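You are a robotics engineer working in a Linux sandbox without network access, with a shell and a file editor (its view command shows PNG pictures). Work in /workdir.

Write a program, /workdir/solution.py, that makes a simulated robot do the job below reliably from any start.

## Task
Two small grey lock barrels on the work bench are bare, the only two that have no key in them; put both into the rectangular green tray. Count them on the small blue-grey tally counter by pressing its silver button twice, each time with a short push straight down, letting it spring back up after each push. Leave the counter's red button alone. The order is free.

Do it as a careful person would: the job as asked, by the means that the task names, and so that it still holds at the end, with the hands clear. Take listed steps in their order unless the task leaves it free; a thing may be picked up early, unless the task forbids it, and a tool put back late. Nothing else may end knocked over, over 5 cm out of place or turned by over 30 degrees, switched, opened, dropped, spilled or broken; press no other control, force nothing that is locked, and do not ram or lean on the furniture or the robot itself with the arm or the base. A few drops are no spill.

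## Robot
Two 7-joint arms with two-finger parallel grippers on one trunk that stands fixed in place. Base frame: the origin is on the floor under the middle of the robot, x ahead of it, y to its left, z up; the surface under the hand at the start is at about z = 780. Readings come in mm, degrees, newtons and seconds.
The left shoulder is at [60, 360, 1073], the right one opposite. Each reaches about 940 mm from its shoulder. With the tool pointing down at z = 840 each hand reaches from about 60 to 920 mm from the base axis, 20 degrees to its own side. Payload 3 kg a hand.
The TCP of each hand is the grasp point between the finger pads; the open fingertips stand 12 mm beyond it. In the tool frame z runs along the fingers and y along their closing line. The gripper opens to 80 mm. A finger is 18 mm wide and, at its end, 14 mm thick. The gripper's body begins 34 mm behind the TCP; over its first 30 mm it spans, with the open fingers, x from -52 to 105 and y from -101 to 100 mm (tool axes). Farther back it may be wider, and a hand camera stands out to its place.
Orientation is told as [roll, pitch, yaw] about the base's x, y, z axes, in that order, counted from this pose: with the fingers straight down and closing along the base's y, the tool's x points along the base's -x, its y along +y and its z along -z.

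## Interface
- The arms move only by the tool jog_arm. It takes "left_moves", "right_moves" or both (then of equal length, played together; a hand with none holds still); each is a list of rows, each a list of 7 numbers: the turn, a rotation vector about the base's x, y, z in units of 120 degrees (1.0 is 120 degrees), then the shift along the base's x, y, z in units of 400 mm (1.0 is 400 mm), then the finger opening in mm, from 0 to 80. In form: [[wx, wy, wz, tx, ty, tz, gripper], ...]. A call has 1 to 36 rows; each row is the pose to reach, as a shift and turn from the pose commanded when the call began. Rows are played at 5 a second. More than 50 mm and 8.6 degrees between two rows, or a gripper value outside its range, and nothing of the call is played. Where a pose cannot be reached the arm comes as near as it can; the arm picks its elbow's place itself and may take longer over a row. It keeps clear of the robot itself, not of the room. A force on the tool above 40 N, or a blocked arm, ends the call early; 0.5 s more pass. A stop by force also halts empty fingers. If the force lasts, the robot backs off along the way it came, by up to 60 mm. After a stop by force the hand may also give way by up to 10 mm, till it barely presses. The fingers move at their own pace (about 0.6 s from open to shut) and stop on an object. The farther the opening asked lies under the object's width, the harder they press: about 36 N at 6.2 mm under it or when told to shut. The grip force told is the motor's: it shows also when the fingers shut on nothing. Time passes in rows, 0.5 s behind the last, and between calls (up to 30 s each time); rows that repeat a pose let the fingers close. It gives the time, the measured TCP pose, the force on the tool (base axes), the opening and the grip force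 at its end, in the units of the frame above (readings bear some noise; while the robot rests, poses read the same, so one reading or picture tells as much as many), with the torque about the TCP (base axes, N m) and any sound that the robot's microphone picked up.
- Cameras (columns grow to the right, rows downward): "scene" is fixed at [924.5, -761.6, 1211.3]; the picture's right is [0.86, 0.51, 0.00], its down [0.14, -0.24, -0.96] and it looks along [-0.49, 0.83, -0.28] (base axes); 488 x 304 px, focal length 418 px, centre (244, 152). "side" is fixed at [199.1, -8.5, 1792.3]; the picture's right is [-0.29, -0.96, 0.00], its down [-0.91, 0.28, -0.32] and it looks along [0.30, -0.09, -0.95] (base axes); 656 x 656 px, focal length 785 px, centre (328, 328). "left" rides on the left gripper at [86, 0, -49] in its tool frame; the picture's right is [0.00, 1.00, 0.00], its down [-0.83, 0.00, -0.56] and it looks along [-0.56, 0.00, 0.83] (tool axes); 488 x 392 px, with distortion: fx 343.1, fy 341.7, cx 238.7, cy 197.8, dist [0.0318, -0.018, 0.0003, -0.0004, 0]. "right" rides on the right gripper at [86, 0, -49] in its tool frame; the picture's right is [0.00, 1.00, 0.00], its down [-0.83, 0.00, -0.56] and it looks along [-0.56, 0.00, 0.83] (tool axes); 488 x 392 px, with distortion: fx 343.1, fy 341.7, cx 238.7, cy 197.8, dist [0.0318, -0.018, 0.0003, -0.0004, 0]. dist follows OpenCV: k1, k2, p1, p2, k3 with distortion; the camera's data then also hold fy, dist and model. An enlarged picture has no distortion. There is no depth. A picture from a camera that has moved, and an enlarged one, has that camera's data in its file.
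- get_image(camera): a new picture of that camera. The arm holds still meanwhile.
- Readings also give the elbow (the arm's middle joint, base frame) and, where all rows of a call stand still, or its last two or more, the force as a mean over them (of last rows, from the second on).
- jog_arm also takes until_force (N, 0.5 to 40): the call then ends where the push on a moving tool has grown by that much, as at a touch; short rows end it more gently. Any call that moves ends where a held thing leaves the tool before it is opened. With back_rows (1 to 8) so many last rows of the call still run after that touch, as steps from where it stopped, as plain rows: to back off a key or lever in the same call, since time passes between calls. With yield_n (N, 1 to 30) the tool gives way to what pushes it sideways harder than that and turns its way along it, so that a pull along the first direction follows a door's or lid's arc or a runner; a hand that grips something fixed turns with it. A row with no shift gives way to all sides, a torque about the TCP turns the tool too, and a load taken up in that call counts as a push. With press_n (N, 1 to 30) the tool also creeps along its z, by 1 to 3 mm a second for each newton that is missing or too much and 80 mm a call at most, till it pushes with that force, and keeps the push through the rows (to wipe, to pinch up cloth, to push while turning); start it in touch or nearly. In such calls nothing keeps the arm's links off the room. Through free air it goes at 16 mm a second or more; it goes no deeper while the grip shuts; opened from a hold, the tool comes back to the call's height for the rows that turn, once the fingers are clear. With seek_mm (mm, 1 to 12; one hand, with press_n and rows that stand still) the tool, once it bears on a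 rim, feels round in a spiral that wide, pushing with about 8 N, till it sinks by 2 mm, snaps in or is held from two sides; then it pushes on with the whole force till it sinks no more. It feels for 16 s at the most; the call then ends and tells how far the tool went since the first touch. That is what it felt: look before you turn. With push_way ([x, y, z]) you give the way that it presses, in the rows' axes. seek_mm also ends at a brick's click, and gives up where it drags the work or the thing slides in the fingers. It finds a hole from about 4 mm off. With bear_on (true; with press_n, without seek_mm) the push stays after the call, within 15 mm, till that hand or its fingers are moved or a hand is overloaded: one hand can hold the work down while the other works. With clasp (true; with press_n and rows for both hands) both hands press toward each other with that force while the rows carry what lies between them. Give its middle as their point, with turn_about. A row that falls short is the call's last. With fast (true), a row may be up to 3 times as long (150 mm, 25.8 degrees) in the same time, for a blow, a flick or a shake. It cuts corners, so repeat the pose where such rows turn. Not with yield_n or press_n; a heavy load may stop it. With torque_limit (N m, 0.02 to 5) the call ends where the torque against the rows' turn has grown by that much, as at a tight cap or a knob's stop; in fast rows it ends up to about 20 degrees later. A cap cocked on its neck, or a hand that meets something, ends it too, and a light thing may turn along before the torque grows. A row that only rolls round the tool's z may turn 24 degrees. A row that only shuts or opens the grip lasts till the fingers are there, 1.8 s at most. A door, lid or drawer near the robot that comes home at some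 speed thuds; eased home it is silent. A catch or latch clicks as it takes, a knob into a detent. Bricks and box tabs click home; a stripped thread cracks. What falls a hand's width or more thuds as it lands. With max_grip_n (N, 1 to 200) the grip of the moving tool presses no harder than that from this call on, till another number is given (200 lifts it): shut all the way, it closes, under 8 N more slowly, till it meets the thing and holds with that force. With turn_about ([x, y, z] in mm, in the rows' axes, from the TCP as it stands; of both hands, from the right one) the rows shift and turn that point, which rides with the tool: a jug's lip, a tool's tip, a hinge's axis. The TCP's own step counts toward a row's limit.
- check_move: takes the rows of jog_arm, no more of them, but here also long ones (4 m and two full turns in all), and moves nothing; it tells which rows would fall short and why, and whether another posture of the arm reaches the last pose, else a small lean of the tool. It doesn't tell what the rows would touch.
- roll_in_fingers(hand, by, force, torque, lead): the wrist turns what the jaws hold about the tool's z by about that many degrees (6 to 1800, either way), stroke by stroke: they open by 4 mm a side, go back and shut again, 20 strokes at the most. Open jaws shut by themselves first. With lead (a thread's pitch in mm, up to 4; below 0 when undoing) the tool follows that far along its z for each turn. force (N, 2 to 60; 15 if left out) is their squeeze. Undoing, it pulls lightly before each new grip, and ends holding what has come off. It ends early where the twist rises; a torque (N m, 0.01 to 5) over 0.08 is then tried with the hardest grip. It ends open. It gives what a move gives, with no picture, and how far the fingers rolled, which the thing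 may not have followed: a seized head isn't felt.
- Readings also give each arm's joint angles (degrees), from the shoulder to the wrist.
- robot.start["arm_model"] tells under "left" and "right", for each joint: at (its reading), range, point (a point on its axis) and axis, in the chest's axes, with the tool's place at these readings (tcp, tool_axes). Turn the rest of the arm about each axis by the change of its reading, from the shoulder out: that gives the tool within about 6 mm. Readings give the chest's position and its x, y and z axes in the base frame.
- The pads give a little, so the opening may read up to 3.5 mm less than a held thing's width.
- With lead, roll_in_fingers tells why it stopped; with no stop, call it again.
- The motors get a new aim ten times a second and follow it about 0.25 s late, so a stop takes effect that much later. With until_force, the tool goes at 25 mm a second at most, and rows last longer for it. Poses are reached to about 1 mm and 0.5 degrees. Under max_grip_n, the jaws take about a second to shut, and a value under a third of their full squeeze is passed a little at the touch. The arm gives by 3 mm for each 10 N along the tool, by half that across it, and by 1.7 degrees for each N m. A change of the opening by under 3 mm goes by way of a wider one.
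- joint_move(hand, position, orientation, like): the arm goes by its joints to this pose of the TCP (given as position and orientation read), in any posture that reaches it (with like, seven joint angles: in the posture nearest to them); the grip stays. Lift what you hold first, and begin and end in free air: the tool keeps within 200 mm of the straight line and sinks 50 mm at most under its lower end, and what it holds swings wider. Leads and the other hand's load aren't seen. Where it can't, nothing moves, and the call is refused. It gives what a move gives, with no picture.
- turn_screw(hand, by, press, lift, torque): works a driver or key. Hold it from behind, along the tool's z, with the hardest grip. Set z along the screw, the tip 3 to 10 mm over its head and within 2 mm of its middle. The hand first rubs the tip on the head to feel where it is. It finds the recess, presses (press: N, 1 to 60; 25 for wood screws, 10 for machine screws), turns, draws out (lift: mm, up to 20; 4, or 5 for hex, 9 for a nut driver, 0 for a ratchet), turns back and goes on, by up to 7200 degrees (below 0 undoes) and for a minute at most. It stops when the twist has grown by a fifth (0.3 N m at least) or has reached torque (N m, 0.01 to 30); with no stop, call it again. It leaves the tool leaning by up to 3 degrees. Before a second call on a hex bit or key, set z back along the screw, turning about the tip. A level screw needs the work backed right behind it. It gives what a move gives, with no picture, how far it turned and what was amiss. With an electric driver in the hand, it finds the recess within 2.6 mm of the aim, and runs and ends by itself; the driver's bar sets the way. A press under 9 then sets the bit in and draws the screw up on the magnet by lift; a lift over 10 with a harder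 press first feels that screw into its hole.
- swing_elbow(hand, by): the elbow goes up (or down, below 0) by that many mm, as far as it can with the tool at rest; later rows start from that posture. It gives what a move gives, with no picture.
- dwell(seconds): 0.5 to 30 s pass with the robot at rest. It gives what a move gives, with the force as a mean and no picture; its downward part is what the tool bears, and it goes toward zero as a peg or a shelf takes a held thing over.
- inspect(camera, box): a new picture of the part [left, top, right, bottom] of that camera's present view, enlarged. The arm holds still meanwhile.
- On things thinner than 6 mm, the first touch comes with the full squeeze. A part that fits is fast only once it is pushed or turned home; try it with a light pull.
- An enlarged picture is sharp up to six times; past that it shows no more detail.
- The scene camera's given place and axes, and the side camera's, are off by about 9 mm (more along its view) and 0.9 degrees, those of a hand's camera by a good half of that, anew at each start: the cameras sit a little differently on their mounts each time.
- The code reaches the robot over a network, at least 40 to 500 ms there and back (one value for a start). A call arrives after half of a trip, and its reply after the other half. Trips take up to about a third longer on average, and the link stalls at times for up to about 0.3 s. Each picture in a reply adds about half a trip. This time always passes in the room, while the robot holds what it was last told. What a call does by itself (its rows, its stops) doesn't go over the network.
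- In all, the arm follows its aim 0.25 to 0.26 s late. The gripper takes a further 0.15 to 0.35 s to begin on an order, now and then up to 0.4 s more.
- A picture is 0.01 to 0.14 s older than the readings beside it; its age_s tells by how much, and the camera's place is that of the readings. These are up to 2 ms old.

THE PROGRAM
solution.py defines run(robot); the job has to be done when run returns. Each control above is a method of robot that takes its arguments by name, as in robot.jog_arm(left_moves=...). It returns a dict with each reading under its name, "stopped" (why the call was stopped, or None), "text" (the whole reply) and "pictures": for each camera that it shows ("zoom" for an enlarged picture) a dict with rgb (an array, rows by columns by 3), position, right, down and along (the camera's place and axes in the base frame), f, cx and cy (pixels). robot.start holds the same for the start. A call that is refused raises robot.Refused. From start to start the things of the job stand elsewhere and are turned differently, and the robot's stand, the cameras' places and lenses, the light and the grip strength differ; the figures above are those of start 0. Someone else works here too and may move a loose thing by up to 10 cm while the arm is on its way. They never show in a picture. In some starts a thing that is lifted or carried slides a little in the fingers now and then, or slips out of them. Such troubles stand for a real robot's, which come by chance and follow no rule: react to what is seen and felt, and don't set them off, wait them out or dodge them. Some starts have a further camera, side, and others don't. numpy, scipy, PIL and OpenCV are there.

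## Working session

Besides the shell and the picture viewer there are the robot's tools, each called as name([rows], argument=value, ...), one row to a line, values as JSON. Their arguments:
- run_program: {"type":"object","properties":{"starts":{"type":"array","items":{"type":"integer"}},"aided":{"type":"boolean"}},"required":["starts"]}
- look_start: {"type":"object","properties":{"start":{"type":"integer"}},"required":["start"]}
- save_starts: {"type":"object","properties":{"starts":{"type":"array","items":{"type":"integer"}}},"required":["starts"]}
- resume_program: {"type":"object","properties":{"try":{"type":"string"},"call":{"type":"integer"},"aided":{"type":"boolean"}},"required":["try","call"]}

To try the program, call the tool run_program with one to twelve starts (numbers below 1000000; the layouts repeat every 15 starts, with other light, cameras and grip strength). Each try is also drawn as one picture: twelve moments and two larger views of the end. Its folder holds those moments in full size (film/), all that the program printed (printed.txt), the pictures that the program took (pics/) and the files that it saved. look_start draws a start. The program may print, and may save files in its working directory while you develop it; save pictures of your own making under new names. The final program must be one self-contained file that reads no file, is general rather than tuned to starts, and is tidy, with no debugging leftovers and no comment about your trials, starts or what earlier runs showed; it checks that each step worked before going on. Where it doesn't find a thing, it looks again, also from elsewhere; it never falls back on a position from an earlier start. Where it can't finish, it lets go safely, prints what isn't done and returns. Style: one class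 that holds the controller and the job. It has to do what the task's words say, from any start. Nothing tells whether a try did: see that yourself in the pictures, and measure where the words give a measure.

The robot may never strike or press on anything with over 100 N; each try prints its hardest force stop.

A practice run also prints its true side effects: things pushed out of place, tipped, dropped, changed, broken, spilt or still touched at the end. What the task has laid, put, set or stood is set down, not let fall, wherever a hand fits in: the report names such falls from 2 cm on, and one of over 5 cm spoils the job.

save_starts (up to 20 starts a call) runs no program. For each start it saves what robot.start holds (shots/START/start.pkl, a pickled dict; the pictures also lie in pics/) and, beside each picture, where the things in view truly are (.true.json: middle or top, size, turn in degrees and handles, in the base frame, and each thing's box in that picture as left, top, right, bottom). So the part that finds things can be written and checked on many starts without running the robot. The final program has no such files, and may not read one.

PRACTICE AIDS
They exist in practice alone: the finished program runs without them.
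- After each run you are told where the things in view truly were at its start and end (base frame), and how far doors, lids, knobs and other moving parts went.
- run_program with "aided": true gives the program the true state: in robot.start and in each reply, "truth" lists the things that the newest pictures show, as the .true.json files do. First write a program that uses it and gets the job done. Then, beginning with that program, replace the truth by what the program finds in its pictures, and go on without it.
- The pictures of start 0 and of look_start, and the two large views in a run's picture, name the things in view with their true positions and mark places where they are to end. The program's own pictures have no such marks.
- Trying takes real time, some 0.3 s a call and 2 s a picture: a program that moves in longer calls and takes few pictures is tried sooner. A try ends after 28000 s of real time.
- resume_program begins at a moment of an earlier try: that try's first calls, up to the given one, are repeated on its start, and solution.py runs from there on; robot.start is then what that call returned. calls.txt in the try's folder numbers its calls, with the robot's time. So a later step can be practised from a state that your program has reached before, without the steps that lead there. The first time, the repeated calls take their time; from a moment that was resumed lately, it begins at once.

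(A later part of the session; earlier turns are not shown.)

```bash
cd /workdir && python - <<'EOF'
import re,ast,collections
s=open('main.py').read(); t=ast.parse(s)
words=collections.Counter(re.findall(r'[A-Za-z_]\w*',s))
names=[n.id for x in t.body if isinstance(x,ast.Assign) for n in ast.walk(x.targets[0]) if isinstance(n,ast.Name)]
names+=[f.name for f in ast.walk(t) if isinstance(f,ast.FunctionDef)]
names+=[a.attr for a in ast.walk(t) if isinstance(a,ast.Attribute) and isinstance(a.ctx,ast.Store)]
names+=[(a.asname or a.name) for x in t.body if isinstance(x,(ast.Import,ast.ImportFrom)) for a in x.names]
print('used once:',[n for n in set(names) if words[n]<2])
print([l.strip() for l in s.splitlines() if '#' in l and '----' not in l])
print(re.findall(r'open\(|pickle|truth|time\.',s))
EOF
sed -n '105,182p' main.py; sed -n '678,684p' main.py
```

```text
used once: ['__init__']
['# The robot.', 'LEADING_HAND = "left"  # searches, and fetches whatever it can reach', 'LINE_OF_SIGHT = np.array([-0.42, 0.0, 0.91])  # to the middle of what the fingers leave free', '# The things of the job.', 'DISPLAY_AREA = ((-24, 24), (-40, -18))  # along and across the line from silver button to red', '# Heights of the TCP over the bench, and ways to look at it.', "depth = BUTTON_STROKE + 4  # the arm's give takes up what goes beyond the stroke", '# The first barrel goes toward a corner, to leave room for the second.', "# A key's black head would begin right in front of the ring.", '# The walls that face the camera widen the outline, so the far rims give the place.', '# The fingers fill the bottom of the picture.', "# A camera's first picture shows mostly bare bench, which serves as its white."]
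[]
        self.stored = self.tray.count
        self.grasp = None

    def pick_barrel(self):
        self.work_with(LEADING_HAND)
        barrel, views = self.find_loose_barrel()
        grasp = self.plan_grasp(barrel, views)
        self.work_with(grasp.hand)
        self.failed_grasps.append(grasp.pose)
        _, closing, along = self.axes(grasp.pose).T
        back = along / along[2] * (self.bench + HOVER_HEIGHT - grasp.pose[2])
        self.travel(grasp.pose + [*back, 0, 0, 0], grasp.opening)
        seen = self.nearest(self.barrels_in(self.look()), barrel.centre, 10)
        if seen is None or abs(self.wrap(seen.yaw - barrel.yaw)) > 20:
            raise RuntimeError("the barrel no longer lies as it did")
        grasp.pose[:3] += closing * (closing @ (seen.centre - barrel.centre))

        self.move(self.shifted(grasp.pose, 45), step=25)
        gap = self.feel_down(grasp.pose)
        if gap > 5:
            raise RuntimeError(f"the hand met something {gap:.0f} mm above the barrel's place")
        self.move(self.shifted(self.pose[self.hand], 1))
        width = self.grip(0)
        if abs(width - grasp.width) > 5:
            self.grip(grasp.opening)
            raise RuntimeError(f"the fingers shut to {width:.0f} mm, which is not the barrel")
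        self.grasp = grasp
        self.failed_grasps.pop()
        self.leads.pop(0)

    def place_barrel(self):
        spot = self.plan_spot()
        for pose in self.plan_route(spot):
            self.carry(pose)
        if not (self.tray.confirmed or self.tray_unmoved(self.look())):
            supposed = self.tray
            self.find_tray()
            self.tray.confirmed = np.linalg.norm(self.tray.centre - supposed.centre) < 4
            raise RuntimeError("the tray did not look as it should from close by")
        gap = self.feel_down(spot)
        self.confirm_hold()
        if gap > 16 + self.grasp.hang:
            self.find_tray()
            raise RuntimeError(f"the hand met something {gap:.0f} mm above the tray's floor")
        self.grip(self.grasp.width + 7)

    def count_barrels(self):
        """Press the silver button once for each barrel, checking that every press counts."""
        counter = self.find_counter()
        self.work_with("left" if counter.red[1] > 0 else "right")
        depth = BUTTON_STROKE + 4  # the arm's give takes up what goes beyond the stroke
        top = None
        for _ in range(BARREL_COUNT + 4):
            if top is None:
                top, counter = self.locate_button(counter)
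                self.travel(self.shifted(top, 70), 0)
                view = self.look()
            seen = self.counter_in(view)
            if seen is None or np.linalg.norm((seen.red - counter.red)[:2]) > 6:
                print("Trying again: the counter is not where it was")
                top = None
                continue
            self.move(self.shifted(top, 6), step=25)
            clicked = self.push(6 + depth)
            self.move(self.shifted(top, 70))
            before, view = view, self.look()
            if clicked or self.display_changed(before, view, counter):
                self.counted += 1
            else:
                print("Trying again: the press did not count")
                depth += 1.5
                top = None
            if self.counted == BARREL_COUNT:
                return
        raise RuntimeError("the counter does not count")

    def set_down(self):
        """Put a barrel that is still held back where it was picked up."""
        def misfit(guess):
            self.mount[self.hand] = guess[:6]
            gaps = [(self.on_plane(*one, guess[6]) - self.on_plane(*two, guess[6]))[:, :2].ravel()
                    for one, two in pairs]
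            return np.concatenate([*gaps, guess[:3] / 8, guess[3:6] / 0.8, (guess[6:] - self.bench) / 2])

        guess = np.r_[np.zeros(6), self.bench]
```

```bash
cd /workdir && wc -l main.py && sed -n 1,330p main.py
```

```text
887 main.py
"""Put the two bare lock barrels into the green tray and count them on the tally counter.

Lengths are in mm and angles in degrees, in the robot's base frame. A pose is
[x, y, z, roll, pitch, yaw] of a hand's TCP. Everything is found with the hand
cameras, each of which is first calibrated on the specks of the bench top.
"""

import itertools
from types import SimpleNamespace

import cv2
import numpy as np
from scipy import ndimage
from scipy.optimize import least_squares
from scipy.spatial import KDTree
from scipy.spatial.transform import Rotation

# The robot.
SIDE = {"left": 1, "right": -1}
LEADING_HAND = "left"  # searches, and fetches whatever it can reach
SHOULDER = np.array([60.0, 360.0, 1073.0])
ARM_LENGTH, WRIST_OFFSET, HAND_LENGTH = 713.0, 88.0, 207.0
YAW_RANGE = {"left": (-175, 65), "right": (-65, 175)}
TOOL_DOWN = np.diag([-1.0, 1.0, -1.0])
CAMERA_PLACE = np.array([86.0, 0.0, -49.0])
CAMERA_AXIS = np.array([-0.56, 0.0, 0.83])
LINE_OF_SIGHT = np.array([-0.42, 0.0, 0.91])  # to the middle of what the fingers leave free
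TIP, FINGER_WIDTH, FINGER_THICKNESS, BODY_START = 12.0, 18.0, 14.0, 34.0
MAX_ROWS = 36

# The things of the job.
BENCH_HEIGHT = 780.0
BARREL_COUNT = 2
BARREL_LENGTH, BARREL_WIDTH = 33.0, 14.0
TRAY_SIZE, TRAY_BASE_SIZE, TRAY_FLOOR_SIZE = np.array([[144.0, 104], [128, 88], [120, 80]])
TRAY_HEIGHT, TRAY_FLOOR_HEIGHT, TRAY_CORNER = 35.0, 4.0, 10.0
BUTTON_HEIGHT, BUTTON_DOME, BUTTON_STROKE = 50.0, 3.5, 6.0
DISPLAY_AREA = ((-24, 24), (-40, -18))  # along and across the line from silver button to red

# Heights of the TCP over the bench, and ways to look at it.
CARRY_HEIGHT, HOVER_HEIGHT, TRAVEL_HEIGHT, PARK_HEIGHT = 59.0, 85.0, 125.0, 570.0
CALIBRATION_VIEWS = [(460, 0, 395, 0, 25, 0), (480, 80, 265, 0, 0, -40),
                     (450, 0, 185, 0, -8, 0), (480, -80, 265, 0, 0, 40)]
SEARCH_PLACES = [(450, 0), (720, 50), (480, -230), (700, -200), (480, 260), (720, 320), (480, 500)]
MAP_CELL = 4.0
ATTEMPTS = 10


class BarrelJob:
    """The controller and the job. A step that goes wrong raises RuntimeError."""

    def __init__(self, robot):
        self.robot = robot
        self.reading = robot.start
        self.hand = None
        self.pose = {hand: self.measured_pose(hand, 0.0) for hand in SIDE}
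        self.opening = {hand: 80.0 for hand in SIDE}
        self.mount = {hand: np.zeros(6) for hand in SIDE}
        self.white = {}
        self.calibrated = set()
        self.bench = BENCH_HEIGHT
        self.views = []
        self.leads = []
        self.tray = None
        self.grasp = None
        self.failed_grasps = []
        self.stored = 0
        self.counted = 0

    # ------------------------------------------------------------------ the job

    def run(self):
        for step in (self.fill_tray, self.set_down, self.count_barrels,
                     self.fill_tray, self.set_down, self.withdraw):
            try:
                step()
            except (RuntimeError, self.robot.Refused) as trouble:
                print(f"Could not {step.__name__.replace('_', ' ')}: {trouble}")
        done = self.stored == self.counted == BARREL_COUNT
        print(f"{'Done' if done else 'Not done'}: {self.stored} of {BARREL_COUNT} barrels "
              f"in the tray, {self.counted} of {BARREL_COUNT} counted.")

    def fill_tray(self):
        """Fetch barrels until all of them are seen in the tray."""
        for _ in range(ATTEMPTS):
            try:
                self.work_with(self.hand or LEADING_HAND)
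                if not self.holding():
                    self.check_tray()
                    if self.stored >= BARREL_COUNT:
                        return
                    self.pick_barrel()
                self.place_barrel()
            except RuntimeError as trouble:
                print(f"Trying again: {trouble}")
        raise RuntimeError("the barrels are not all in the tray")

    def check_tray(self):
        """Count the barrels in the tray, with more looks if one seems to be missing."""
        expected = self.stored + (self.grasp is not None)
        for turn in (0, 50, -50):
            self.find_tray(turn)
            if self.tray.count >= expected:
                break
        self.stored = self.tray.count
        self.grasp = None

    def pick_barrel(self):
        self.work_with(LEADING_HAND)
        barrel, views = self.find_loose_barrel()
        grasp = self.plan_grasp(barrel, views)
        self.work_with(grasp.hand)
        self.failed_grasps.append(grasp.pose)
        _, closing, along = self.axes(grasp.pose).T
        back = along / along[2] * (self.bench + HOVER_HEIGHT - grasp.pose[2])
        self.travel(grasp.pose + [*back, 0, 0, 0], grasp.opening)
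        seen = self.nearest(self.barrels_in(self.look()), barrel.centre, 10)
        if seen is None or abs(self.wrap(seen.yaw - barrel.yaw)) > 20:
            raise RuntimeError("the barrel no longer lies as it did")
        grasp.pose[:3] += closing * (closing @ (seen.centre - barrel.centre))

        self.move(self.shifted(grasp.pose, 45), step=25)
        gap = self.feel_down(grasp.pose)
        if gap > 5:
            raise RuntimeError(f"the hand met something {gap:.0f} mm above the barrel's place")
        self.move(self.shifted(self.pose[self.hand], 1))
        width = self.grip(0)
        if abs(width - grasp.width) > 5:
            self.grip(grasp.opening)
            raise RuntimeError(f"the fingers shut to {width:.0f} mm, which is not the barrel")
        self.grasp = grasp
        self.failed_grasps.pop()
        self.leads.pop(0)

    def place_barrel(self):
        spot = self.plan_spot()
        for pose in self.plan_route(spot):
            self.carry(pose)
        if not (self.tray.confirmed or self.tray_unmoved(self.look())):
            supposed = self.tray
            self.find_tray()
            self.tray.confirmed = np.linalg.norm(self.tray.centre - supposed.centre) < 4
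            raise RuntimeError("the tray did not look as it should from close by")
        gap = self.feel_down(spot)
        self.confirm_hold()
        if gap > 16 + self.grasp.hang:
            self.find_tray()
            raise RuntimeError(f"the hand met something {gap:.0f} mm above the tray's floor")
        self.grip(self.grasp.width + 7)

    def count_barrels(self):
        """Press the silver button once for each barrel, checking that every press counts."""
        counter = self.find_counter()
        self.work_with("left" if counter.red[1] > 0 else "right")
        depth = BUTTON_STROKE + 4  # the arm's give takes up what goes beyond the stroke
        top = None
        for _ in range(BARREL_COUNT + 4):
            if top is None:
                top, counter = self.locate_button(counter)
                self.travel(self.shifted(top, 70), 0)
                view = self.look()
            seen = self.counter_in(view)
            if seen is None or np.linalg.norm((seen.red - counter.red)[:2]) > 6:
                print("Trying again: the counter is not where it was")
                top = None
                continue
            self.move(self.shifted(top, 6), step=25)
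            clicked = self.push(6 + depth)
            self.move(self.shifted(top, 70))
            before, view = view, self.look()
            if clicked or self.display_changed(before, view, counter):
                self.counted += 1
            else:
                print("Trying again: the press did not count")
                depth += 1.5
                top = None
            if self.counted == BARREL_COUNT:
                return
        raise RuntimeError("the counter does not count")

    def set_down(self):
        """Put a barrel that is still held back where it was picked up."""
        if self.holding():
            self.travel(self.at_height(self.grasp.pose, CARRY_HEIGHT))
            self.feel_down(self.grasp.pose)
            self.grip(self.grasp.opening)

    # ---------------------------------------------------------------- searching

    def work_with(self, hand):
        """Park the other hand, bring this one over the bench and calibrate its camera."""
        if hand == self.hand and hand in self.calibrated:
            return
        if self.hand is not None:
            self.withdraw()
        self.hand = "right" if hand == "left" else "left"
        self.move(self.at_height(self.pose[self.hand], PARK_HEIGHT))
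        self.move([400, 400 * SIDE[self.hand], self.bench + PARK_HEIGHT, 0, 0, 0])
        self.hand = hand
        self.move([450, 100 * SIDE[hand], self.pose[hand][2], 0, 0, 0], 80)
        if hand not in self.calibrated:
            self.calibrate([self.look_from(self.at_height(pose, pose[2]))
                            for pose in CALIBRATION_VIEWS])
            self.calibrated.add(hand)

    def find_tray(self, turn=0):
        """Get the whole tray into a close picture, and note its place and what lies in it."""
        known = [self.tray] if self.tray else filter(None, map(self.tray_in, self.views))
        places = [tray.centre for tray in known][:1]
        for tray in self.search(self.tray_in, places, 280, turn):
            for _ in range(3):
                if tray.whole and tray.range < 380:
                    tray.taken, tray.count = self.contents_of(tray, self.views[-1])
                    self.tray = tray
                    return
                tray = self.tray_in(self.look_at(tray.centre, 320, 5, turn=turn))
                if tray is None:
                    break
        raise RuntimeError("the green tray is not to be seen")

    def find_loose_barrel(self):
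        """A bare barrel outside the tray, and two close pictures that both show it."""
        def loose(view):
            return [b for b in self.barrels_in(view) if b.keyless and not self.in_tray(b.centre)]

        def examine(place):
            first = self.look_at(place, 320, turn=30)
            barrel = self.nearest(loose(first), place, 170)
            second = self.look_at(barrel.centre if barrel else place, 320, turn=-30)
            barrel = self.nearest(loose(second), place, 170) or barrel
            if barrel is None:
                return None
            views = [first, second]
            seen = [self.nearest(loose(view), barrel.centre, 8) for view in views]
            if not all(seen):
                views = [self.look_at(barrel.centre, 280, turn=turn) for turn in (-55, 0, 55)]
                seen = [self.nearest(loose(view), barrel.centre, 15) for view in views]
            seen = [b for b in seen if b]
            if not seen:
                return None
            turns = [self.wrap(b.yaw - seen[-1].yaw) for b in seen]
            barrel = SimpleNamespace(centre=np.median([b.centre for b in seen], axis=0),
                                     yaw=seen[-1].yaw + np.median(turns))
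            self.leads = [barrel.centre] + [p for p in self.leads[1:]
                                            if np.linalg.norm(p - barrel.centre) > 15]
            return barrel, views

        def note(barrels):
            for barrel in sorted(barrels, key=lambda b: -b.score):
                if all(np.linalg.norm(barrel.centre - lead) > 15 for lead in self.leads):
                    self.leads.append(barrel.centre)

        earlier = [b for view in self.views for b in loose(view)] if not self.stored else []
        for barrels in itertools.chain([earlier], self.search(loose)):
            note(barrels)
            while self.leads:
                found = examine(self.leads[0])
                if found:
                    return found
                self.leads.pop(0)
        raise RuntimeError("no bare barrel is to be seen")

    def find_counter(self):
        earlier = filter(None, map(self.counter_in, reversed(self.views)))
        for counter in itertools.chain(earlier, self.search(self.counter_in)):
            return counter
        raise RuntimeError("the counter is not to be seen")

    def locate_button(self, guess):
        """The pose that just touches the silver button, from two close views of the counter."""
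        for turn, sideways in ((0, 0), (25, 20), (-25, -20)):
            aside = self.buttons_in(self.look_at(guess.red, 230, -15, turn=turn))
            if aside is None:
                continue
            self.travel([*aside.silver + [10, sideways, 85], 0, 0, 0], 0)
            above = self.buttons_in(self.look())
            if above is None:
                continue
            silver, miss = self.intersect([(seen.eye, seen.silver) for seen in (aside, above)])
            red, _ = self.intersect([(seen.eye, seen.red) for seen in (aside, above)])
            if miss < 3 and abs(silver[2] - red[2]) < 4:
                away = (silver - red)[:2] / np.linalg.norm((silver - red)[:2])
                height = (silver[2] + red[2]) / 2 + BUTTON_DOME + TIP
                above.silver, above.red = silver, red
                return np.array([*silver[:2] + 3 * away, height, 0, 0, 0]), above
        raise RuntimeError("the silver button cannot be made out")

    def search(self, finder, first_places=(), first_distance=None, first_turn=0):
        """Yield what the finder makes out at the given places, then all over the bench."""
        looks = [(place, first_distance, first_turn) for place in first_places]
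        looks += [(place, 450, 0) for place in first_places]
        looks += [(place, 430, turn) for turn in (0, 45, -45) for place in SEARCH_PLACES]
        for place, distance, turn in looks:
            found = finder(self.look_at(place, distance, 10, turn=turn))
            if found:
                yield found

    # ----------------------------------------------------------------- planning

    def plan_grasp(self, barrel, views):
        """The reachable grasp, across the barrel or end to end, that best clears its neighbours."""
        heights = self.height_map(views, barrel.centre[:2] - 160, barrel.centre[:2] + 160, barrel)
        over_tray = np.r_[self.tray.centre + [0, 0, TRAY_HEIGHT], 0, 0, 0]
        grasps = [grasp for hand in SIDE if self.in_reach(hand, over_tray)
                  for grasp in self.grasps_of(barrel, hand)]
        if not grasps:
            raise RuntimeError("no hand reaches both the barrel and the tray")

        def cost(grasp):
            points = self.hand_points([grasp.pose], grasp.opening)
            failures = sum(np.linalg.norm(grasp.pose - pose) < 18 for pose in self.failed_grasps)
            return (grasp.awkwardness + 40 * (grasp.hand != LEADING_HAND) + 15 * failures
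                    + 100 * (points.body[:, 2].min() < self.bench + 6)
                    + self.intrusion(heights, points.fingers, 0)
                    + self.intrusion(heights, points.body, 3))

        return min(grasps, key=cost)

    def grasps_of(self, barrel, hand):
        """Yield the grasps in reach, with the fingertips on the bench beside the barrel."""
        low, high = YAW_RANGE[hand]
        for skew, slide in [*itertools.product((0, -15, 15), (0, -8, 8)), (90, 0)]:
            endwise = skew == 90
            width, max_pitch = (BARREL_LENGTH, 32) if endwise else (BARREL_WIDTH, 20)
            overhang = 0 if endwise else BARREL_LENGTH / 2 + abs(slide)
            yaws = np.arange(low + (barrel.yaw + skew - low) % 180, high, 180)
            for yaw, pitch in itertools.product(yaws, range(-max_pitch, max_pitch + 1, 4)):
                axes = self.axes([0, 0, 0, 0, pitch, yaw])
                position = (self.placed([slide, 0], barrel.centre, barrel.yaw)
                            - axes @ [-0.12 * pitch, 0, TIP - 4])
```

```bash
cd /workdir && sed -n 330,900p main.py
```

```text
                            - axes @ [-0.12 * pitch, 0, TIP - 4])
                height = self.bench - TIP * axes[2, 2] + FINGER_WIDTH / 2 * abs(axes[2, 0])
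                pose = np.array([*position[:2], height, 0, pitch, yaw])
                awkwardness = min(abs(skew), 25) / 10 + abs(slide) / 3 + abs(pitch) / 6 + abs(yaw) / 90
                if self.in_reach(hand, pose):
                    yield SimpleNamespace(hand=hand, pose=pose, width=width, opening=width + 13,
                                          overhang=overhang, hang=overhang * abs(axes[2, 0]),
                                          awkwardness=awkwardness)

    def plan_spot(self):
        """The pose that lays the barrel in the tray, clear of its walls and of the other barrel."""
        reach = self.grasp.width / 2 + 4 + FINGER_THICKNESS + 4
        outline = np.vstack([self.grid(np.linspace(-1, 1, 15), [-1, 0, 1]) * [reach, FINGER_WIDTH / 2],
                             self.grid([-1, 1], [-1, 1]) * [BARREL_WIDTH / 2, self.grasp.overhang]])
        low, high = YAW_RANGE[self.hand]
        yaws = np.arange(low + (self.tray.yaw + 90 - low) % 180, high, 180)
        yaw = min(yaws, key=lambda yaw: abs(yaw - self.pose[self.hand][5]))
        taken = KDTree(self.tray.taken) if self.tray.count else None
        spots = []
        for offset in self.grid(np.arange(-36, 37, 2), np.arange(-24, 25, 2)):
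            room = (TRAY_FLOOR_SIZE / 2 - abs(outline + offset)).min()
            if taken is not None:
                merit = min(room, taken.query(outline + offset)[0].min())
            else:
                # The first barrel goes toward a corner, to leave room for the second.
                merit = min(room, 6) + abs(offset) @ [0.01, 0.03]
            centre = self.placed(offset, self.tray.centre, self.tray.yaw)
            pose = np.array([*centre[:2], self.bench + TRAY_FLOOR_HEIGHT + TIP, 0, 0, yaw])
            if self.in_reach(self.hand, pose):
                spots.append((merit, pose))
        if not spots:
            raise RuntimeError("the tray is out of reach")
        return max(spots, key=lambda spot: spot[0])[1]

    def plan_route(self, spot):
        """Poses that carry the barrel low, over bare bench where it can, to above the spot."""
        start = self.pose[self.hand]
        goal = self.at_height(spot, CARRY_HEIGHT + self.grasp.hang)
        corners = np.array([start[:2], goal[:2]])
        heights = self.height_map(self.views[-14:], corners.min(0) - 260, corners.max(0) + 260)
        routes = []
        for dx, dy, lift in itertools.product((0, -60, 60), (0, -60, 60, -120, 120), (0, 30, 60)):
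            end = self.shifted(goal, lift)
            begin = self.shifted(start, max(0, end[2] - start[2]))
            via = (begin + end) / 2 + [dx, dy, 0, 0, 0, 0]
            poses = np.vstack([np.linspace(begin, via, 20), np.linspace(via, end, 20)])
            if not all(self.in_reach(self.hand, pose, 3) for pose in poses):
                continue
            points = self.hand_points(poses, self.grasp.width)
            berth = self.placed(self.circle(25, 8), poses[:, None, :3], 0).reshape(-1, 3)
            clutter = np.mean((self.height_at(heights, berth) > 0) & ~self.in_tray(berth, 30))
            cost = (np.hypot(dx, dy) / 60 + lift / 3 + 40 * clutter
                    + self.intrusion(heights, points.fingers, 8)
                    + self.intrusion(heights, points.body, 0) / 2)
            routes.append((cost, [begin, via, end, goal]))
        if not routes:
            raise RuntimeError("there is no way to the tray within reach")
        return min(routes, key=lambda route: route[0])[1]

    def hand_points(self, poses, opening):
        """Points on the fingertips and on the hand's underside, a little widened, at these poses."""
        def slab(xs, ys, z):
            flat = self.grid(xs, ys)
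            return np.c_[flat, np.full(len(flat), z)]

        pads = opening / 2 + np.array([0, 0.5, 1]) * FINGER_THICKNESS
        fingers = slab(np.linspace(-0.5, 0.5, 3) * FINGER_WIDTH, np.r_[-pads, pads], TIP)
        body = np.vstack([slab([-10, 10], [-pads[2] - 12, pads[2] + 12], -TIP - 6),
                          slab(np.linspace(-31, 31, 5), np.linspace(-105, 105, 21), -BODY_START),
                          slab([-56, 55, 80, 108], [-24, 0, 24], -BODY_START)])
        return SimpleNamespace(**{
            name: np.vstack([pose[:3] + part @ self.axes(pose).T for pose in poses])
            for name, part in (("fingers", fingers), ("body", body))})

    def height_map(self, views, low, high, without=None):
        """How high things may stand in an area: up to where some view sees the bench past them."""
        xs, ys = (np.arange(a, b, MAP_CELL) for a, b in zip(low, high))
        cells = self.grid(xs, ys)
        heights = np.zeros(len(cells))
        covered = np.arange(len(cells))
        for level in np.arange(0, 120, 5):
            points = np.c_[cells[covered], np.full(len(covered), self.bench + level)]
            free = np.zeros(len(covered), bool)
            for view in views:
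                passable = view.bare | view.tray if level >= TRAY_HEIGHT else view.bare
                free |= self.sample(view, passable, points) > 0.5
            covered = covered[~free]
            heights[covered] = level + 5
        if without is not None:
            heights[self.distance_to_axis(without, cells) < BARREL_WIDTH] = 0
        return SimpleNamespace(low=low, cells=ndimage.maximum_filter(heights.reshape(len(xs), -1), 3))

    @staticmethod
    def height_at(heights, points):
        index = (points[:, :2] - heights.low) / MAP_CELL
        return ndimage.map_coordinates(heights.cells, index.T, order=0, mode="nearest")

    def intrusion(self, heights, points, margin):
        """A cost for how far, and how many, points come within the margin of a thing's top."""
        tops = self.height_at(heights, points)
        depth = np.clip(tops + margin - (points[:, 2] - self.bench), 0, 30) * (tops > 0)
        return depth.max() / 2 + 4 * depth.mean()

    def in_reach(self, hand, pose, slack=0):
        along = self.axes(pose)[:, 2]
        span = pose[:3] - HAND_LENGTH * along - SHOULDER * [1, SIDE[hand], 1]
        axial = span @ along
        radial = np.linalg.norm(span - axial * along) - WRIST_OFFSET
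        return np.hypot(axial, radial) < ARM_LENGTH + slack

    # --------------------------------------------------------------- perception

    def barrels_in(self, view):
        """The barrels in a picture: a blue ring with a blue-grey body behind it."""
        if view.barrels is None:
            count, _, _, middles = cv2.connectedComponentsWithStats(view.ring.astype(np.uint8))
            rings = self.on_plane(view, middles[1:count], self.bench + BARREL_WIDTH / 2)
            found = filter(None, (self.fit_barrel(view, ring) for ring in rings))
            view.barrels = []
            for barrel in sorted(found, key=lambda b: -b.score):
                if not self.nearest(view.barrels, barrel.centre, 10):
                    view.barrels.append(barrel)
        return view.barrels

    def fit_barrel(self, view, ring):
        """Fit a barrel's outline behind a blue spot; its yaw points from the ring to the stub."""
        around = self.placed(self.circle(24), ring, 0)
        if np.mean(self.sample(view, view.dark, around) < 0.5) < 0.45:
            return None
        inside = self.grid(np.linspace(-14, 13, 10), np.linspace(-5.5, 5.5, 5))
        outside = np.vstack([self.grid(np.linspace(-14, 14, 8), [-11, -9, 9, 11]),
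                             self.grid([-20, -18, 18, 20], [-5, 0, 5])])

        def best_of(fits):
            centres = np.c_[fits[:, :2], np.full(len(fits), ring[2])][:, None]
            along = self.placed([1, 0], np.zeros(3), fits[:, 2:])
            across = np.cross(along, centres - view.position)
            across /= np.linalg.norm(across, axis=-1, keepdims=True)
            within, beside = (
                self.sample(view, view.steel, centres + flat[:, :1] * along + flat[:, 1:] * across)
                for flat in (inside, outside))
            scores = np.nan_to_num(within.mean(1) - beside.mean(1), nan=-1)
            return fits[scores.argmax()], scores.max()

        yaws = np.arange(0, 360, 10)
        fit, score = best_of(np.c_[self.placed([12, 0], ring, yaws)[:, :2], yaws])
        steps = np.array(list(itertools.product((-2, -1, 0, 1, 2), repeat=3))) * [1, 1, 3]
        for scale in (1.5, 0.7, 0.3):
            fit, score = best_of(fit + scale * steps)
        centre = np.array([*fit[:2], ring[2]])
        if score < 0.6 or np.linalg.norm(centre - view.position) > 650:
            return None

        def slices(image, start, end):
            xs = np.arange(start, end + 1)
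            points = self.placed(self.grid(xs, np.arange(-5, 6)), centre, fit[2])
            return np.nan_to_num(self.sample(view, image, points)).reshape(len(xs), -1)

        band = np.percentile(slices(view.blue, -19, -9), 30, axis=1).max()
        if (band - np.median(slices(view.blue, -8, 12)) < 0.12
                or np.median(slices(view.bright, -8, 12)) < 0.28):
            return None
        # A key's black head would begin right in front of the ring.
        free = slices(~view.dark & (view.steel < 0.5), -27, -21).mean()
        return SimpleNamespace(centre=centre, yaw=fit[2], score=score, keyless=free > 0.6)

    def tray_in(self, view):
        """The green tray in a picture; only where it is 'whole' are its place and yaw exact."""
        pixels = np.argwhere(view.tray & ~ndimage.binary_erosion(view.tray))[:, ::-1]
        if not len(pixels):
            return None
        rim = self.on_plane(view, pixels, self.bench + TRAY_HEIGHT)
        middle, size, yaw = cv2.minAreaRect(rim[:, :2].astype(np.float32))
        if size[0] < size[1]:
            size, yaw = size[::-1], yaw + 90
        excess = size - TRAY_SIZE
        if size[1] < 20 or excess.max() > 50:
            return None
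        whole = (pixels.min() > 1 and (pixels.max(0) < [view.tray.shape[1] - 2, view.rows - 2]).all()
                 and excess.min() > -10 and excess.max() < 16)
        centre = np.array([*middle, self.bench])
        if whole:
            # The walls that face the camera widen the outline, so the far rims give the place.
            far = np.sign(self.placed((centre - view.position)[:2], np.zeros(3), -yaw)[:2])
            centre = self.placed(far * excess / 2, centre, yaw)
        return SimpleNamespace(centre=centre, yaw=yaw, whole=whole, confirmed=False,
                               range=np.linalg.norm(centre - view.position))

    def tray_unmoved(self, view):
        """Whether a picture shows the tray's outline where it is known to stand."""
        def edge(size, height):
            corners = self.grid([-1, 1], [-1, 1]) * (size / 2 - TRAY_CORNER)
            flat = (corners[:, None] + self.circle(TRAY_CORNER)).reshape(-1, 2)
            points = self.placed(flat, self.tray.centre + [0, 0, height], self.tray.yaw)
            return self.project(view, points)

        rim, base = edge(TRAY_SIZE, TRAY_HEIGHT), edge(TRAY_BASE_SIZE, 0)
        least, most = (self.filled(pixels, view.tray.shape) for pixels in (rim, np.r_[rim, base]))
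        misfit = ((least & ~view.tray) | (view.tray & ~most))[:view.rows]
        scale = np.linalg.norm(self.tray.centre - view.position) / view.lens[0, 0]
        return ndimage.distance_transform_edt(misfit).max() * scale < 6

    def in_tray(self, points, margin=-8):
        offsets = self.placed((points - self.tray.centre)[..., :2], np.zeros(3), -self.tray.yaw)
        return (abs(offsets[..., :2]) < TRAY_SIZE / 2 + margin).all(-1)

    def contents_of(self, tray, view):
        """The points of the tray's floor that barrels cover, and how many barrels these are."""
        xs, ys = (np.arange(-half, half) for half in TRAY_BASE_SIZE / 2)
        flat = self.grid(xs, ys)
        level = tray.centre + [0, 0, TRAY_FLOOR_HEIGHT + BARREL_WIDTH / 2]
        steel = self.sample(view, view.steel, self.placed(flat, level, tray.yaw)) > 0.5
        labels, _ = ndimage.label(ndimage.grey_closing(steel.reshape(len(xs), -1), 3))
        shares = np.bincount(labels.ravel())[1:] / (0.85 * BARREL_LENGTH * BARREL_WIDTH)
        return flat[steel], sum(max(1, round(share)) for share in shares if share > 0.25)

    def counter_in(self, view):
        """The counter in a picture, known by its red button on a blue-grey housing."""
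        count, _, stats, middles = cv2.connectedComponentsWithStats(view.red.astype(np.uint8))
        reds = self.on_plane(view, middles[1:count], self.bench + BUTTON_HEIGHT)
        for red, area in zip(reds, stats[1:, cv2.CC_STAT_AREA]):
            scale = np.linalg.norm(red - view.position) / view.lens[0, 0]
            housing = self.sample(view, view.steel, self.placed(self.circle(13), red, 0))
            if 10 < 2 * np.sqrt(area / np.pi) * scale < 24 and np.mean(housing > 0.5) > 0.4:
                return SimpleNamespace(red=red, eye=self.camera(view)[0])
        return None

    def buttons_in(self, view):
        """The counter in a close picture, with the evenly bright disc beside its red button."""
        counter = self.counter_in(view)
        if counter is None:
            return None
        flat = np.vstack([self.circle(radius, 120) for radius in range(23, 37)])
        spots = self.placed(flat, counter.red, 0)
        inner, outer = (self.sample(view, view.bright, self.placed(points, spots[:, None], 0))
                        for points in (np.vstack([self.circle(3, 8), self.circle(6, 16)]),
                                       self.circle(11.5)))
        darkest, brightest = inner.min(1), inner.max(1)
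        surround = np.percentile(outer, 60, axis=1)
        contrast = np.nan_to_num((1.25 * darkest - 0.25 * brightest - surround) / brightest, nan=-1)
        best = contrast.argmax()
        if contrast[best] < 0.14:
            return None
        counter.silver = spots[best]
        disc = self.grid(*[np.arange(-10, 10.1, 0.5)] * 2)
        disc = disc[np.linalg.norm(disc, axis=1) <= 10]
        for _ in range(3):
            points = self.placed(disc, counter.silver, 0)
            lit = self.sample(view, view.bright, points) > (darkest[best] + surround[best]) / 2
            counter.silver = points[lit].mean(0)
        return counter

    def display_changed(self, before, after, counter):
        """Whether the counter's digits differ between two pictures, also under glare."""
        line = counter.red - counter.silver
        xs, ys = (np.arange(*span, 0.4) for span in DISPLAY_AREA)
        points = self.placed(self.grid(xs, ys), (counter.red + counter.silver) / 2 - [0, 0, 6],
                             np.degrees(np.arctan2(line[1], line[0])))
        patches = (np.nan_to_num(self.sample(view, view.bright, points)).reshape(len(xs), -1)
                   for view in (before, after))
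        old, new = (ndimage.gaussian_filter(patch, 1.2) - ndimage.gaussian_filter(patch, 4)
< truncated 17 characters >   for patch in patches)
        core = (slice(6, -6),) * 2
        change = min((abs(old - ndimage.shift(new, shift, order=1, mode="nearest"))[core]
                      for shift in self.grid(*[np.arange(-3, 3.1, 0.5)] * 2)), key=np.mean)
        return ndimage.uniform_filter(change, 15).max() > 0.7 * abs(old[core]).mean()

    # ------------------------------------------------------------------ cameras

    def look_at(self, place, distance, pitch=0, turn=0):
        """Take a picture of a place from the side that faces the middle of the bench."""
        target = np.array([*place, self.bench][:3], float)
        yaw = np.clip(np.degrees(np.arctan2(target[1], target[0] - 250)), -50, 50)
        yaw = np.clip(yaw + turn, *YAW_RANGE[self.hand])
        for lean in range(0, 50, 8):
            pose = np.array([0, 0, 0, 0, pitch - lean, yaw], float)
            pose[:3] = target - self.axes(pose) @ (distance * LINE_OF_SIGHT + CAMERA_PLACE)
            pose[2] = max(pose[2], self.bench + TRAVEL_HEIGHT)
            if self.in_reach(self.hand, pose, -10):
                break
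        return self.look_from(pose)

    def look_from(self, pose):
        """Take a picture from a pose, or from as near to it as the hand gets, and keep it."""
        try:
            self.travel(pose)
        except RuntimeError as trouble:
            print(f"Looking from elsewhere: {trouble}")
        self.views.append(self.look())
        return self.views[-1]

    def look(self):
        """Take a picture with the working hand and sort its pixels by colour."""
        return self.make_view(self.robot.get_image(camera=self.hand)["pictures"][self.hand])

    def make_view(self, picture):
        left, _, right = np.linalg.svd(np.c_[picture["right"], picture["down"], picture["along"]])
        lens = np.array([[picture["f"], 0, picture["cx"]],
                         [0, picture.get("fy", picture["f"]), picture["cy"]], [0, 0, 1]])
        view = SimpleNamespace(hand=self.hand, position=np.array(picture["position"]),
                               axes=left @ right, lens=lens, barrels=None,
                               distortion=np.array(picture.get("dist", np.zeros(5)), float))
        # The fingers fill the bottom of the picture.
        tip = np.array([FINGER_WIDTH / 2, 0, TIP]) - CAMERA_PLACE
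        slope = np.cross(CAMERA_AXIS, tip)[1] / (CAMERA_AXIS @ tip)
        view.rows = int(lens[1, 2] + lens[1, 1] * (abs(slope) - 0.1))

        rgb = cv2.GaussianBlur(picture["rgb"].astype(np.float32), (0, 0), 0.6)
        pale = rgb[:view.rows].reshape(-1, 3)
        pale = pale[np.argsort(pale.min(1))[int(0.7 * len(pale)):int(0.95 * len(pale))]]
        pale = np.median(pale, axis=0)
        # A camera's first picture shows mostly bare bench, which serves as its white.
        white = self.white.setdefault(self.hand, pale)
        r, g, b = np.moveaxis(rgb / white / max(pale.sum() / white.sum(), 0.7), 2, 0)
        view.bright = (r + g + b) / 3
        level = view.bright + 0.05
        blueness = (b - np.maximum(r, g)) / level
        view.blue = (b - r) / level
        view.steel = np.clip((np.minimum(view.blue, 0.1 + 3 * blueness) - 0.04) / 0.08, 0, 1)
        view.ring = (blueness > 0.12) & (b - r > 0.2)
        green = (g > 1.28 * r) & (g > 1.09 * b) & (b > r) & (g > 0.08)
        patches, _ = cv2.findContours(ndimage.grey_opening(green, 5).astype(np.uint8),
                                      cv2.RETR_EXTERNAL, cv2.CHAIN_APPROX_SIMPLE)
        view.tray = self.filled(max(patches, key=cv2.contourArea, default=[]), green.shape)
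        view.red = ndimage.binary_fill_holes((r > 1.5 * g) & (r > 1.5 * b) & (r > 0.3))
        view.dark = (view.bright < 0.42) & (g < 1.2 * r)
        bare = ((view.bright > 0.55) & (abs(2 * g - r - b) < 0.25 * level)
                & (view.blue > -0.55) & (view.blue < 0.1))
        view.bare = ~ndimage.binary_fill_holes(~ndimage.grey_opening(bare, 5))
        return view

    def calibrate(self, views):
        """Find how the camera sits on its mount by making the views agree on the bench's specks."""
        xs, ys = np.arange(330.0, 900), np.arange(-330.0, 330)
        plane = self.placed(self.grid(xs, ys), [0, 0, self.bench], 0).reshape(len(xs), len(ys), 3)
        textures, usable = [], []
        for view in views:
            flat = np.nan_to_num(self.sample(view, view.bright, plane)).astype(np.float32)
            textures.append(cv2.GaussianBlur(flat, (0, 0), 1) - cv2.GaussianBlur(flat, (0, 0), 4))
            clear = ndimage.minimum_filter(flat > 0.62, 35, mode="constant")
            usable.append(np.pad(clear[36:-36, 36:-36], 36).astype(np.uint8))
        pairs = []
        for i, j in itertools.combinations(range(len(views)), 2):
            matches = self.match_specks(textures[i], textures[j], usable[i] & usable[j])
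            if len(matches):
                pairs.append([(views[k], self.project(views[k], self.placed(spots, plane[0, 0], 0)))
                              for k, spots in ((i, matches[:, 0]), (j, matches[:, 1]))])

        def misfit(guess):
            self.mount[self.hand] = guess[:6]
            gaps = [(self.on_plane(*one, guess[6]) - self.on_plane(*two, guess[6]))[:, :2].ravel()
                    for one, two in pairs]
            return np.concatenate([*gaps, guess[:3] / 8, guess[3:6] / 0.8, (guess[6:] - self.bench) / 2])

        guess = np.r_[np.zeros(6), self.bench]
        for loss in ("soft_l1", "cauchy"):
            guess = least_squares(misfit, guess, loss=loss).x
        self.mount[self.hand] = guess[:6]
        if not self.calibrated:
            self.bench = guess[6]

    @staticmethod
    def match_specks(first, second, mask, half=13, reach=22):
        """Pairs of (row, column) at which two pictures of the bench show the same speck."""
        corners = cv2.goodFeaturesToTrack(first, 60, 0.01, 15, mask=mask, blockSize=7)
        matches = []
        for col, row in [] if corners is None else corners[:, 0].astype(int):
            patch, area = (image[row - size:row + size + 1, col - size:col + size + 1]
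                           for image, size in ((first, half), (second, half + reach)))
            scores = cv2.matchTemplate(area, patch, cv2.TM_CCOEFF_NORMED)
            _, peak, _, (u, v) = cv2.minMaxLoc(scores)
            if peak > 0.7 and 0 < min(u, v) and max(u, v) < 2 * reach:
                fine = [(a - b) / (2 * (a + b - 2 * peak) - 1e-9)
                        for a, b in (scores[[v - 1, v + 1], u], scores[v, [u - 1, u + 1]])]
                matches.append([(row, col), (row + v - reach + fine[0], col + u - reach + fine[1])])
        return np.array(matches, float)

    def camera(self, view):
        mount = self.mount[view.hand]
        turn = Rotation.from_rotvec(mount[3:], degrees=True).as_matrix()
        return view.position + view.axes @ mount[:3], view.axes @ turn

    def project(self, view, points):
        origin, axes = self.camera(view)
        local = (points - origin) @ axes
        flat = local[..., :2] / np.maximum(local[..., 2:], 1)
        square = np.minimum((flat ** 2).sum(-1, keepdims=True), 1.2)
        flat = flat * (1 + view.distortion[0] * square + view.distortion[1] * square ** 2)
        return flat * view.lens.diagonal()[:2] + view.lens[:2, 2]

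    def sample(self, view, image, points):
        """The image's values at points of the room; NaN where the picture does not show them."""
        pixels = np.moveaxis(self.project(view, points), -1, 0)[::-1]
        return ndimage.map_coordinates(image[:view.rows], pixels, np.float32, order=1, cval=np.nan)

    def on_plane(self, view, pixels, height):
        """The points at a height that these pixels show."""
        if not len(pixels):
            return np.zeros((0, 3))
        origin, axes = self.camera(view)
        flat = cv2.undistortPoints(np.array(pixels, float)[:, None], view.lens,
                                   view.distortion * [1, 1, 0, 0, 0])[:, 0]
        rays = np.c_[flat, np.ones(len(flat))] @ axes.T
        return origin + rays * (height - origin[2]) / np.minimum(rays[:, 2:], -0.01)

    # ------------------------------------------------------------------- motion

    def jog(self, poses, opening=None, **options):
        """Play poses as the rows of one call and return why it stopped, if it did."""
        start = self.pose[self.hand]
        if opening is not None:
            self.opening[self.hand] = float(opening)
        rows = []
        for pose in poses:
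            turn = Rotation.from_matrix(self.axes(pose) @ self.axes(start).T).as_rotvec(degrees=True)
            rows.append([*map(float, np.r_[turn / 120, (pose - start)[:3] / 400]),
                         self.opening[self.hand]])
        self.reading = self.robot.jog_arm(**{f"{self.hand}_moves": rows}, **options)
        measured = self.measured_pose(self.hand, (start[5] + poses[-1][5]) / 2)
        arrived = not self.reading["stopped"] and np.linalg.norm(measured - poses[-1]) < 6
        self.pose[self.hand] = np.array(poses[-1]) if arrived else measured
        return self.reading["stopped"]

    def move(self, pose, opening=None, step=45):
        """Go straight to a pose, easing in and out, by at most step mm a row."""
        start, pose = self.pose[self.hand], np.array(pose, float)
        span = pose - start
        if abs(span).max() < 0.5 and opening in (None, self.opening[self.hand]):
            return
        pace = max(np.linalg.norm(span[:3]) / step, np.linalg.norm(span[3:]) / 7.5)
        count = int(np.ceil(pace * np.pi / 2)) + 1
        if count >= MAX_ROWS:
            self.move(start + span / 2, opening, step)
            self.move(pose, opening, step)
            return
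        shares = (1 - np.cos(np.linspace(0, np.pi, count + 1)[1:])) / 2
        stopped = self.jog([start + share * span for share in (*shares, 1)], opening)
        if stopped or np.linalg.norm(self.pose[self.hand] - pose) > 15:
            raise RuntimeError(f"the {self.hand} hand did not get there ({stopped or 'out of reach'})")

    def travel(self, pose, opening=None):
        """Go to a pose by a way that stays above the things on the bench."""
        pose = np.array(pose, float)
        safe = self.bench + TRAVEL_HEIGHT
        self.move(self.shifted(self.pose[self.hand], max(0, safe - self.pose[self.hand][2])))
        self.move(self.shifted(pose, max(0, safe - pose[2])), opening)
        self.move(pose)

    def withdraw(self):
        """Bring the working hand to the middle, well above the bench."""
        for height in (220, 330):
            self.travel([450, 100 * SIDE[self.hand], self.bench + height, 0, 0, 0], 80)

    def carry(self, pose):
        try:
            self.move(pose, step=28)
        finally:
            self.confirm_hold()

    def feel_down(self, pose):
        """Lower the hand onto a pose until it touches; return how far above the pose that was."""
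        start = self.pose[self.hand]
        heights = np.r_[np.arange(start[2] - 5, pose[2] + 8, -5), np.arange(8, -7, -1.5) + pose[2]]
        self.jog([np.r_[start[:2], z, start[3:]] for z in heights[-MAX_ROWS:]], until_force=4)
        return self.pose[self.hand][2] - pose[2]

    def push(self, depth):
        """Push straight down by depth and come back at once; return whether it clicked."""
        start = self.pose[self.hand]
        shares = (0.3, 0.6, 0.85, 1, 1, 0.35, 0)
        stopped = self.jog([self.shifted(start, -share * depth) for share in shares])
        if stopped:
            print(f"The push was cut short: {stopped}")
        return "click" in str(self.reading.get("heard", ""))

    def grip(self, opening):
        self.jog([self.pose[self.hand]] * 3, opening)
        return self.reading[f"{self.hand}_gripper_width"]

    def holding(self):
        return (self.grasp is not None and self.opening[self.hand] == 0
                and self.reading[f"{self.hand}_gripper_width"] > BARREL_WIDTH / 2)

    def confirm_hold(self):
        if not self.holding():
            self.leads.insert(0, np.r_[self.pose[self.hand][:2], self.bench])
            self.grasp = None
            raise RuntimeError("the barrel has slipped out of the fingers")

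    def measured_pose(self, hand, near_yaw):
        pose = np.r_[self.reading[f"{hand}_position"], self.reading[f"{hand}_orientation"]]
        pose[5] = near_yaw + self.wrap(pose[5] - near_yaw)
        return pose

    # ----------------------------------------------------------------- geometry

    def at_height(self, pose, height):
        return self.shifted(pose, self.bench + height - pose[2])

    @staticmethod
    def shifted(pose, up):
        return np.array(pose, float) + [0, 0, up, 0, 0, 0]

    @staticmethod
    def axes(pose):
        return Rotation.from_euler("xyz", pose[3:], degrees=True).as_matrix() @ TOOL_DOWN

    @staticmethod
    def wrap(angle):
        return (angle + 180) % 360 - 180

    @staticmethod
    def grid(xs, ys):
        return np.stack(np.meshgrid(xs, ys, indexing="ij"), -1).reshape(-1, 2).astype(float)

    @staticmethod
    def circle(radius, count=24):
        angles = np.linspace(0, 2 * np.pi, count, endpoint=False)
        return radius * np.c_[np.cos(angles), np.sin(angles)]

    @staticmethod
    def placed(flat, origin, yaw):
        """Level points (x, y), turned by yaw and set at an origin in the room."""
        x, y = np.moveaxis(np.asarray(flat, float), -1, 0)
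        cos, sin = np.cos(np.radians(yaw)), np.sin(np.radians(yaw))
        turned = cos * x - sin * y
        return origin + np.stack([turned, sin * x + cos * y, np.zeros_like(turned)], -1)

    @staticmethod
    def filled(pixels, shape):
        """A mask of the convex outline of these pixels."""
        mask = np.zeros(shape, np.uint8)
        if len(pixels):
            cv2.fillConvexPoly(mask, cv2.convexHull(pixels.astype(np.int32)), 1)
        return mask > 0

    @staticmethod
    def nearest(things, place, limit):
        def distance(thing):
            return np.linalg.norm(thing.centre[:2] - place[:2])
        return min((t for t in things if distance(t) < limit), key=distance, default=None)

    def distance_to_axis(self, barrel, points):
        local = self.placed(points[:, :2] - barrel.centre[:2], np.zeros(3), -barrel.yaw)
        overhang = abs(local[:, 0]) - (BARREL_LENGTH - BARREL_WIDTH) / 2
        return np.hypot(np.maximum(overhang, 0), local[:, 1])

    @staticmethod
    def intersect(rays):
        """The point nearest to rays (origin, through), and by how much they miss it."""
        ways = [(through - origin) / np.linalg.norm(through - origin) for origin, through in rays]
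        across = [np.eye(3) - np.outer(way, way) for way in ways]
        point = np.linalg.solve(sum(across), sum(a @ ray[0] for a, ray in zip(across, rays)))
        return point, max(np.linalg.norm(a @ (point - ray[0])) for a, ray in zip(across, rays))


def run(robot):
    BarrelJob(robot).run()
```

```bash
cd /workdir && python - <<'EOF'
s=open('main.py').read()
s=s.replace("""        self.failed_grasps.append(grasp.pose)
""","""        self.failed_grasps.append(grasp.pose)  # until the barrel is held
""")
s=s.replace("""            return np.concatenate([*gaps, guess[:3] / 8, guess[3:6] / 0.8, (guess[6:] - self.bench) / 2])
""","""            priors = guess[:3] / 8, guess[3:6] / 0.8, (guess[6:] - self.bench) / 2
            return np.concatenate([*gaps, *priors])
""")
open('main.py','w').write(s)
EOF
awk 'length>102{print FILENAME": "FNR": "length}' main.py; python -c "import ast;ast.parse(open('/workdir/main.py').read())" && cp main.py solution.py && cp main.py dev/v3.py && diff dev/v2.py solution.py; md5sum solution.py; ls runs | tail -3
```

```text
main.py: 333: 103
main.py: 342: 103
main.py: 769: 103
113c113
<         self.failed_grasps.append(grasp.pose)
---
>         self.failed_grasps.append(grasp.pose)  # until the barrel is held
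682c682,683
<             return np.concatenate([*gaps, guess[:3] / 8, guess[3:6] / 0.8, (guess[6:] - self.bench) / 2])
---
>             priors = guess[:3] / 8, guess[3:6] / 0.8, (guess[6:] - self.bench) / 2
>             return np.concatenate([*gaps, *priors])
e8457c5ba2f4174baf6654532fd05616  solution.py
014_start3
014_start606
014_start7
```

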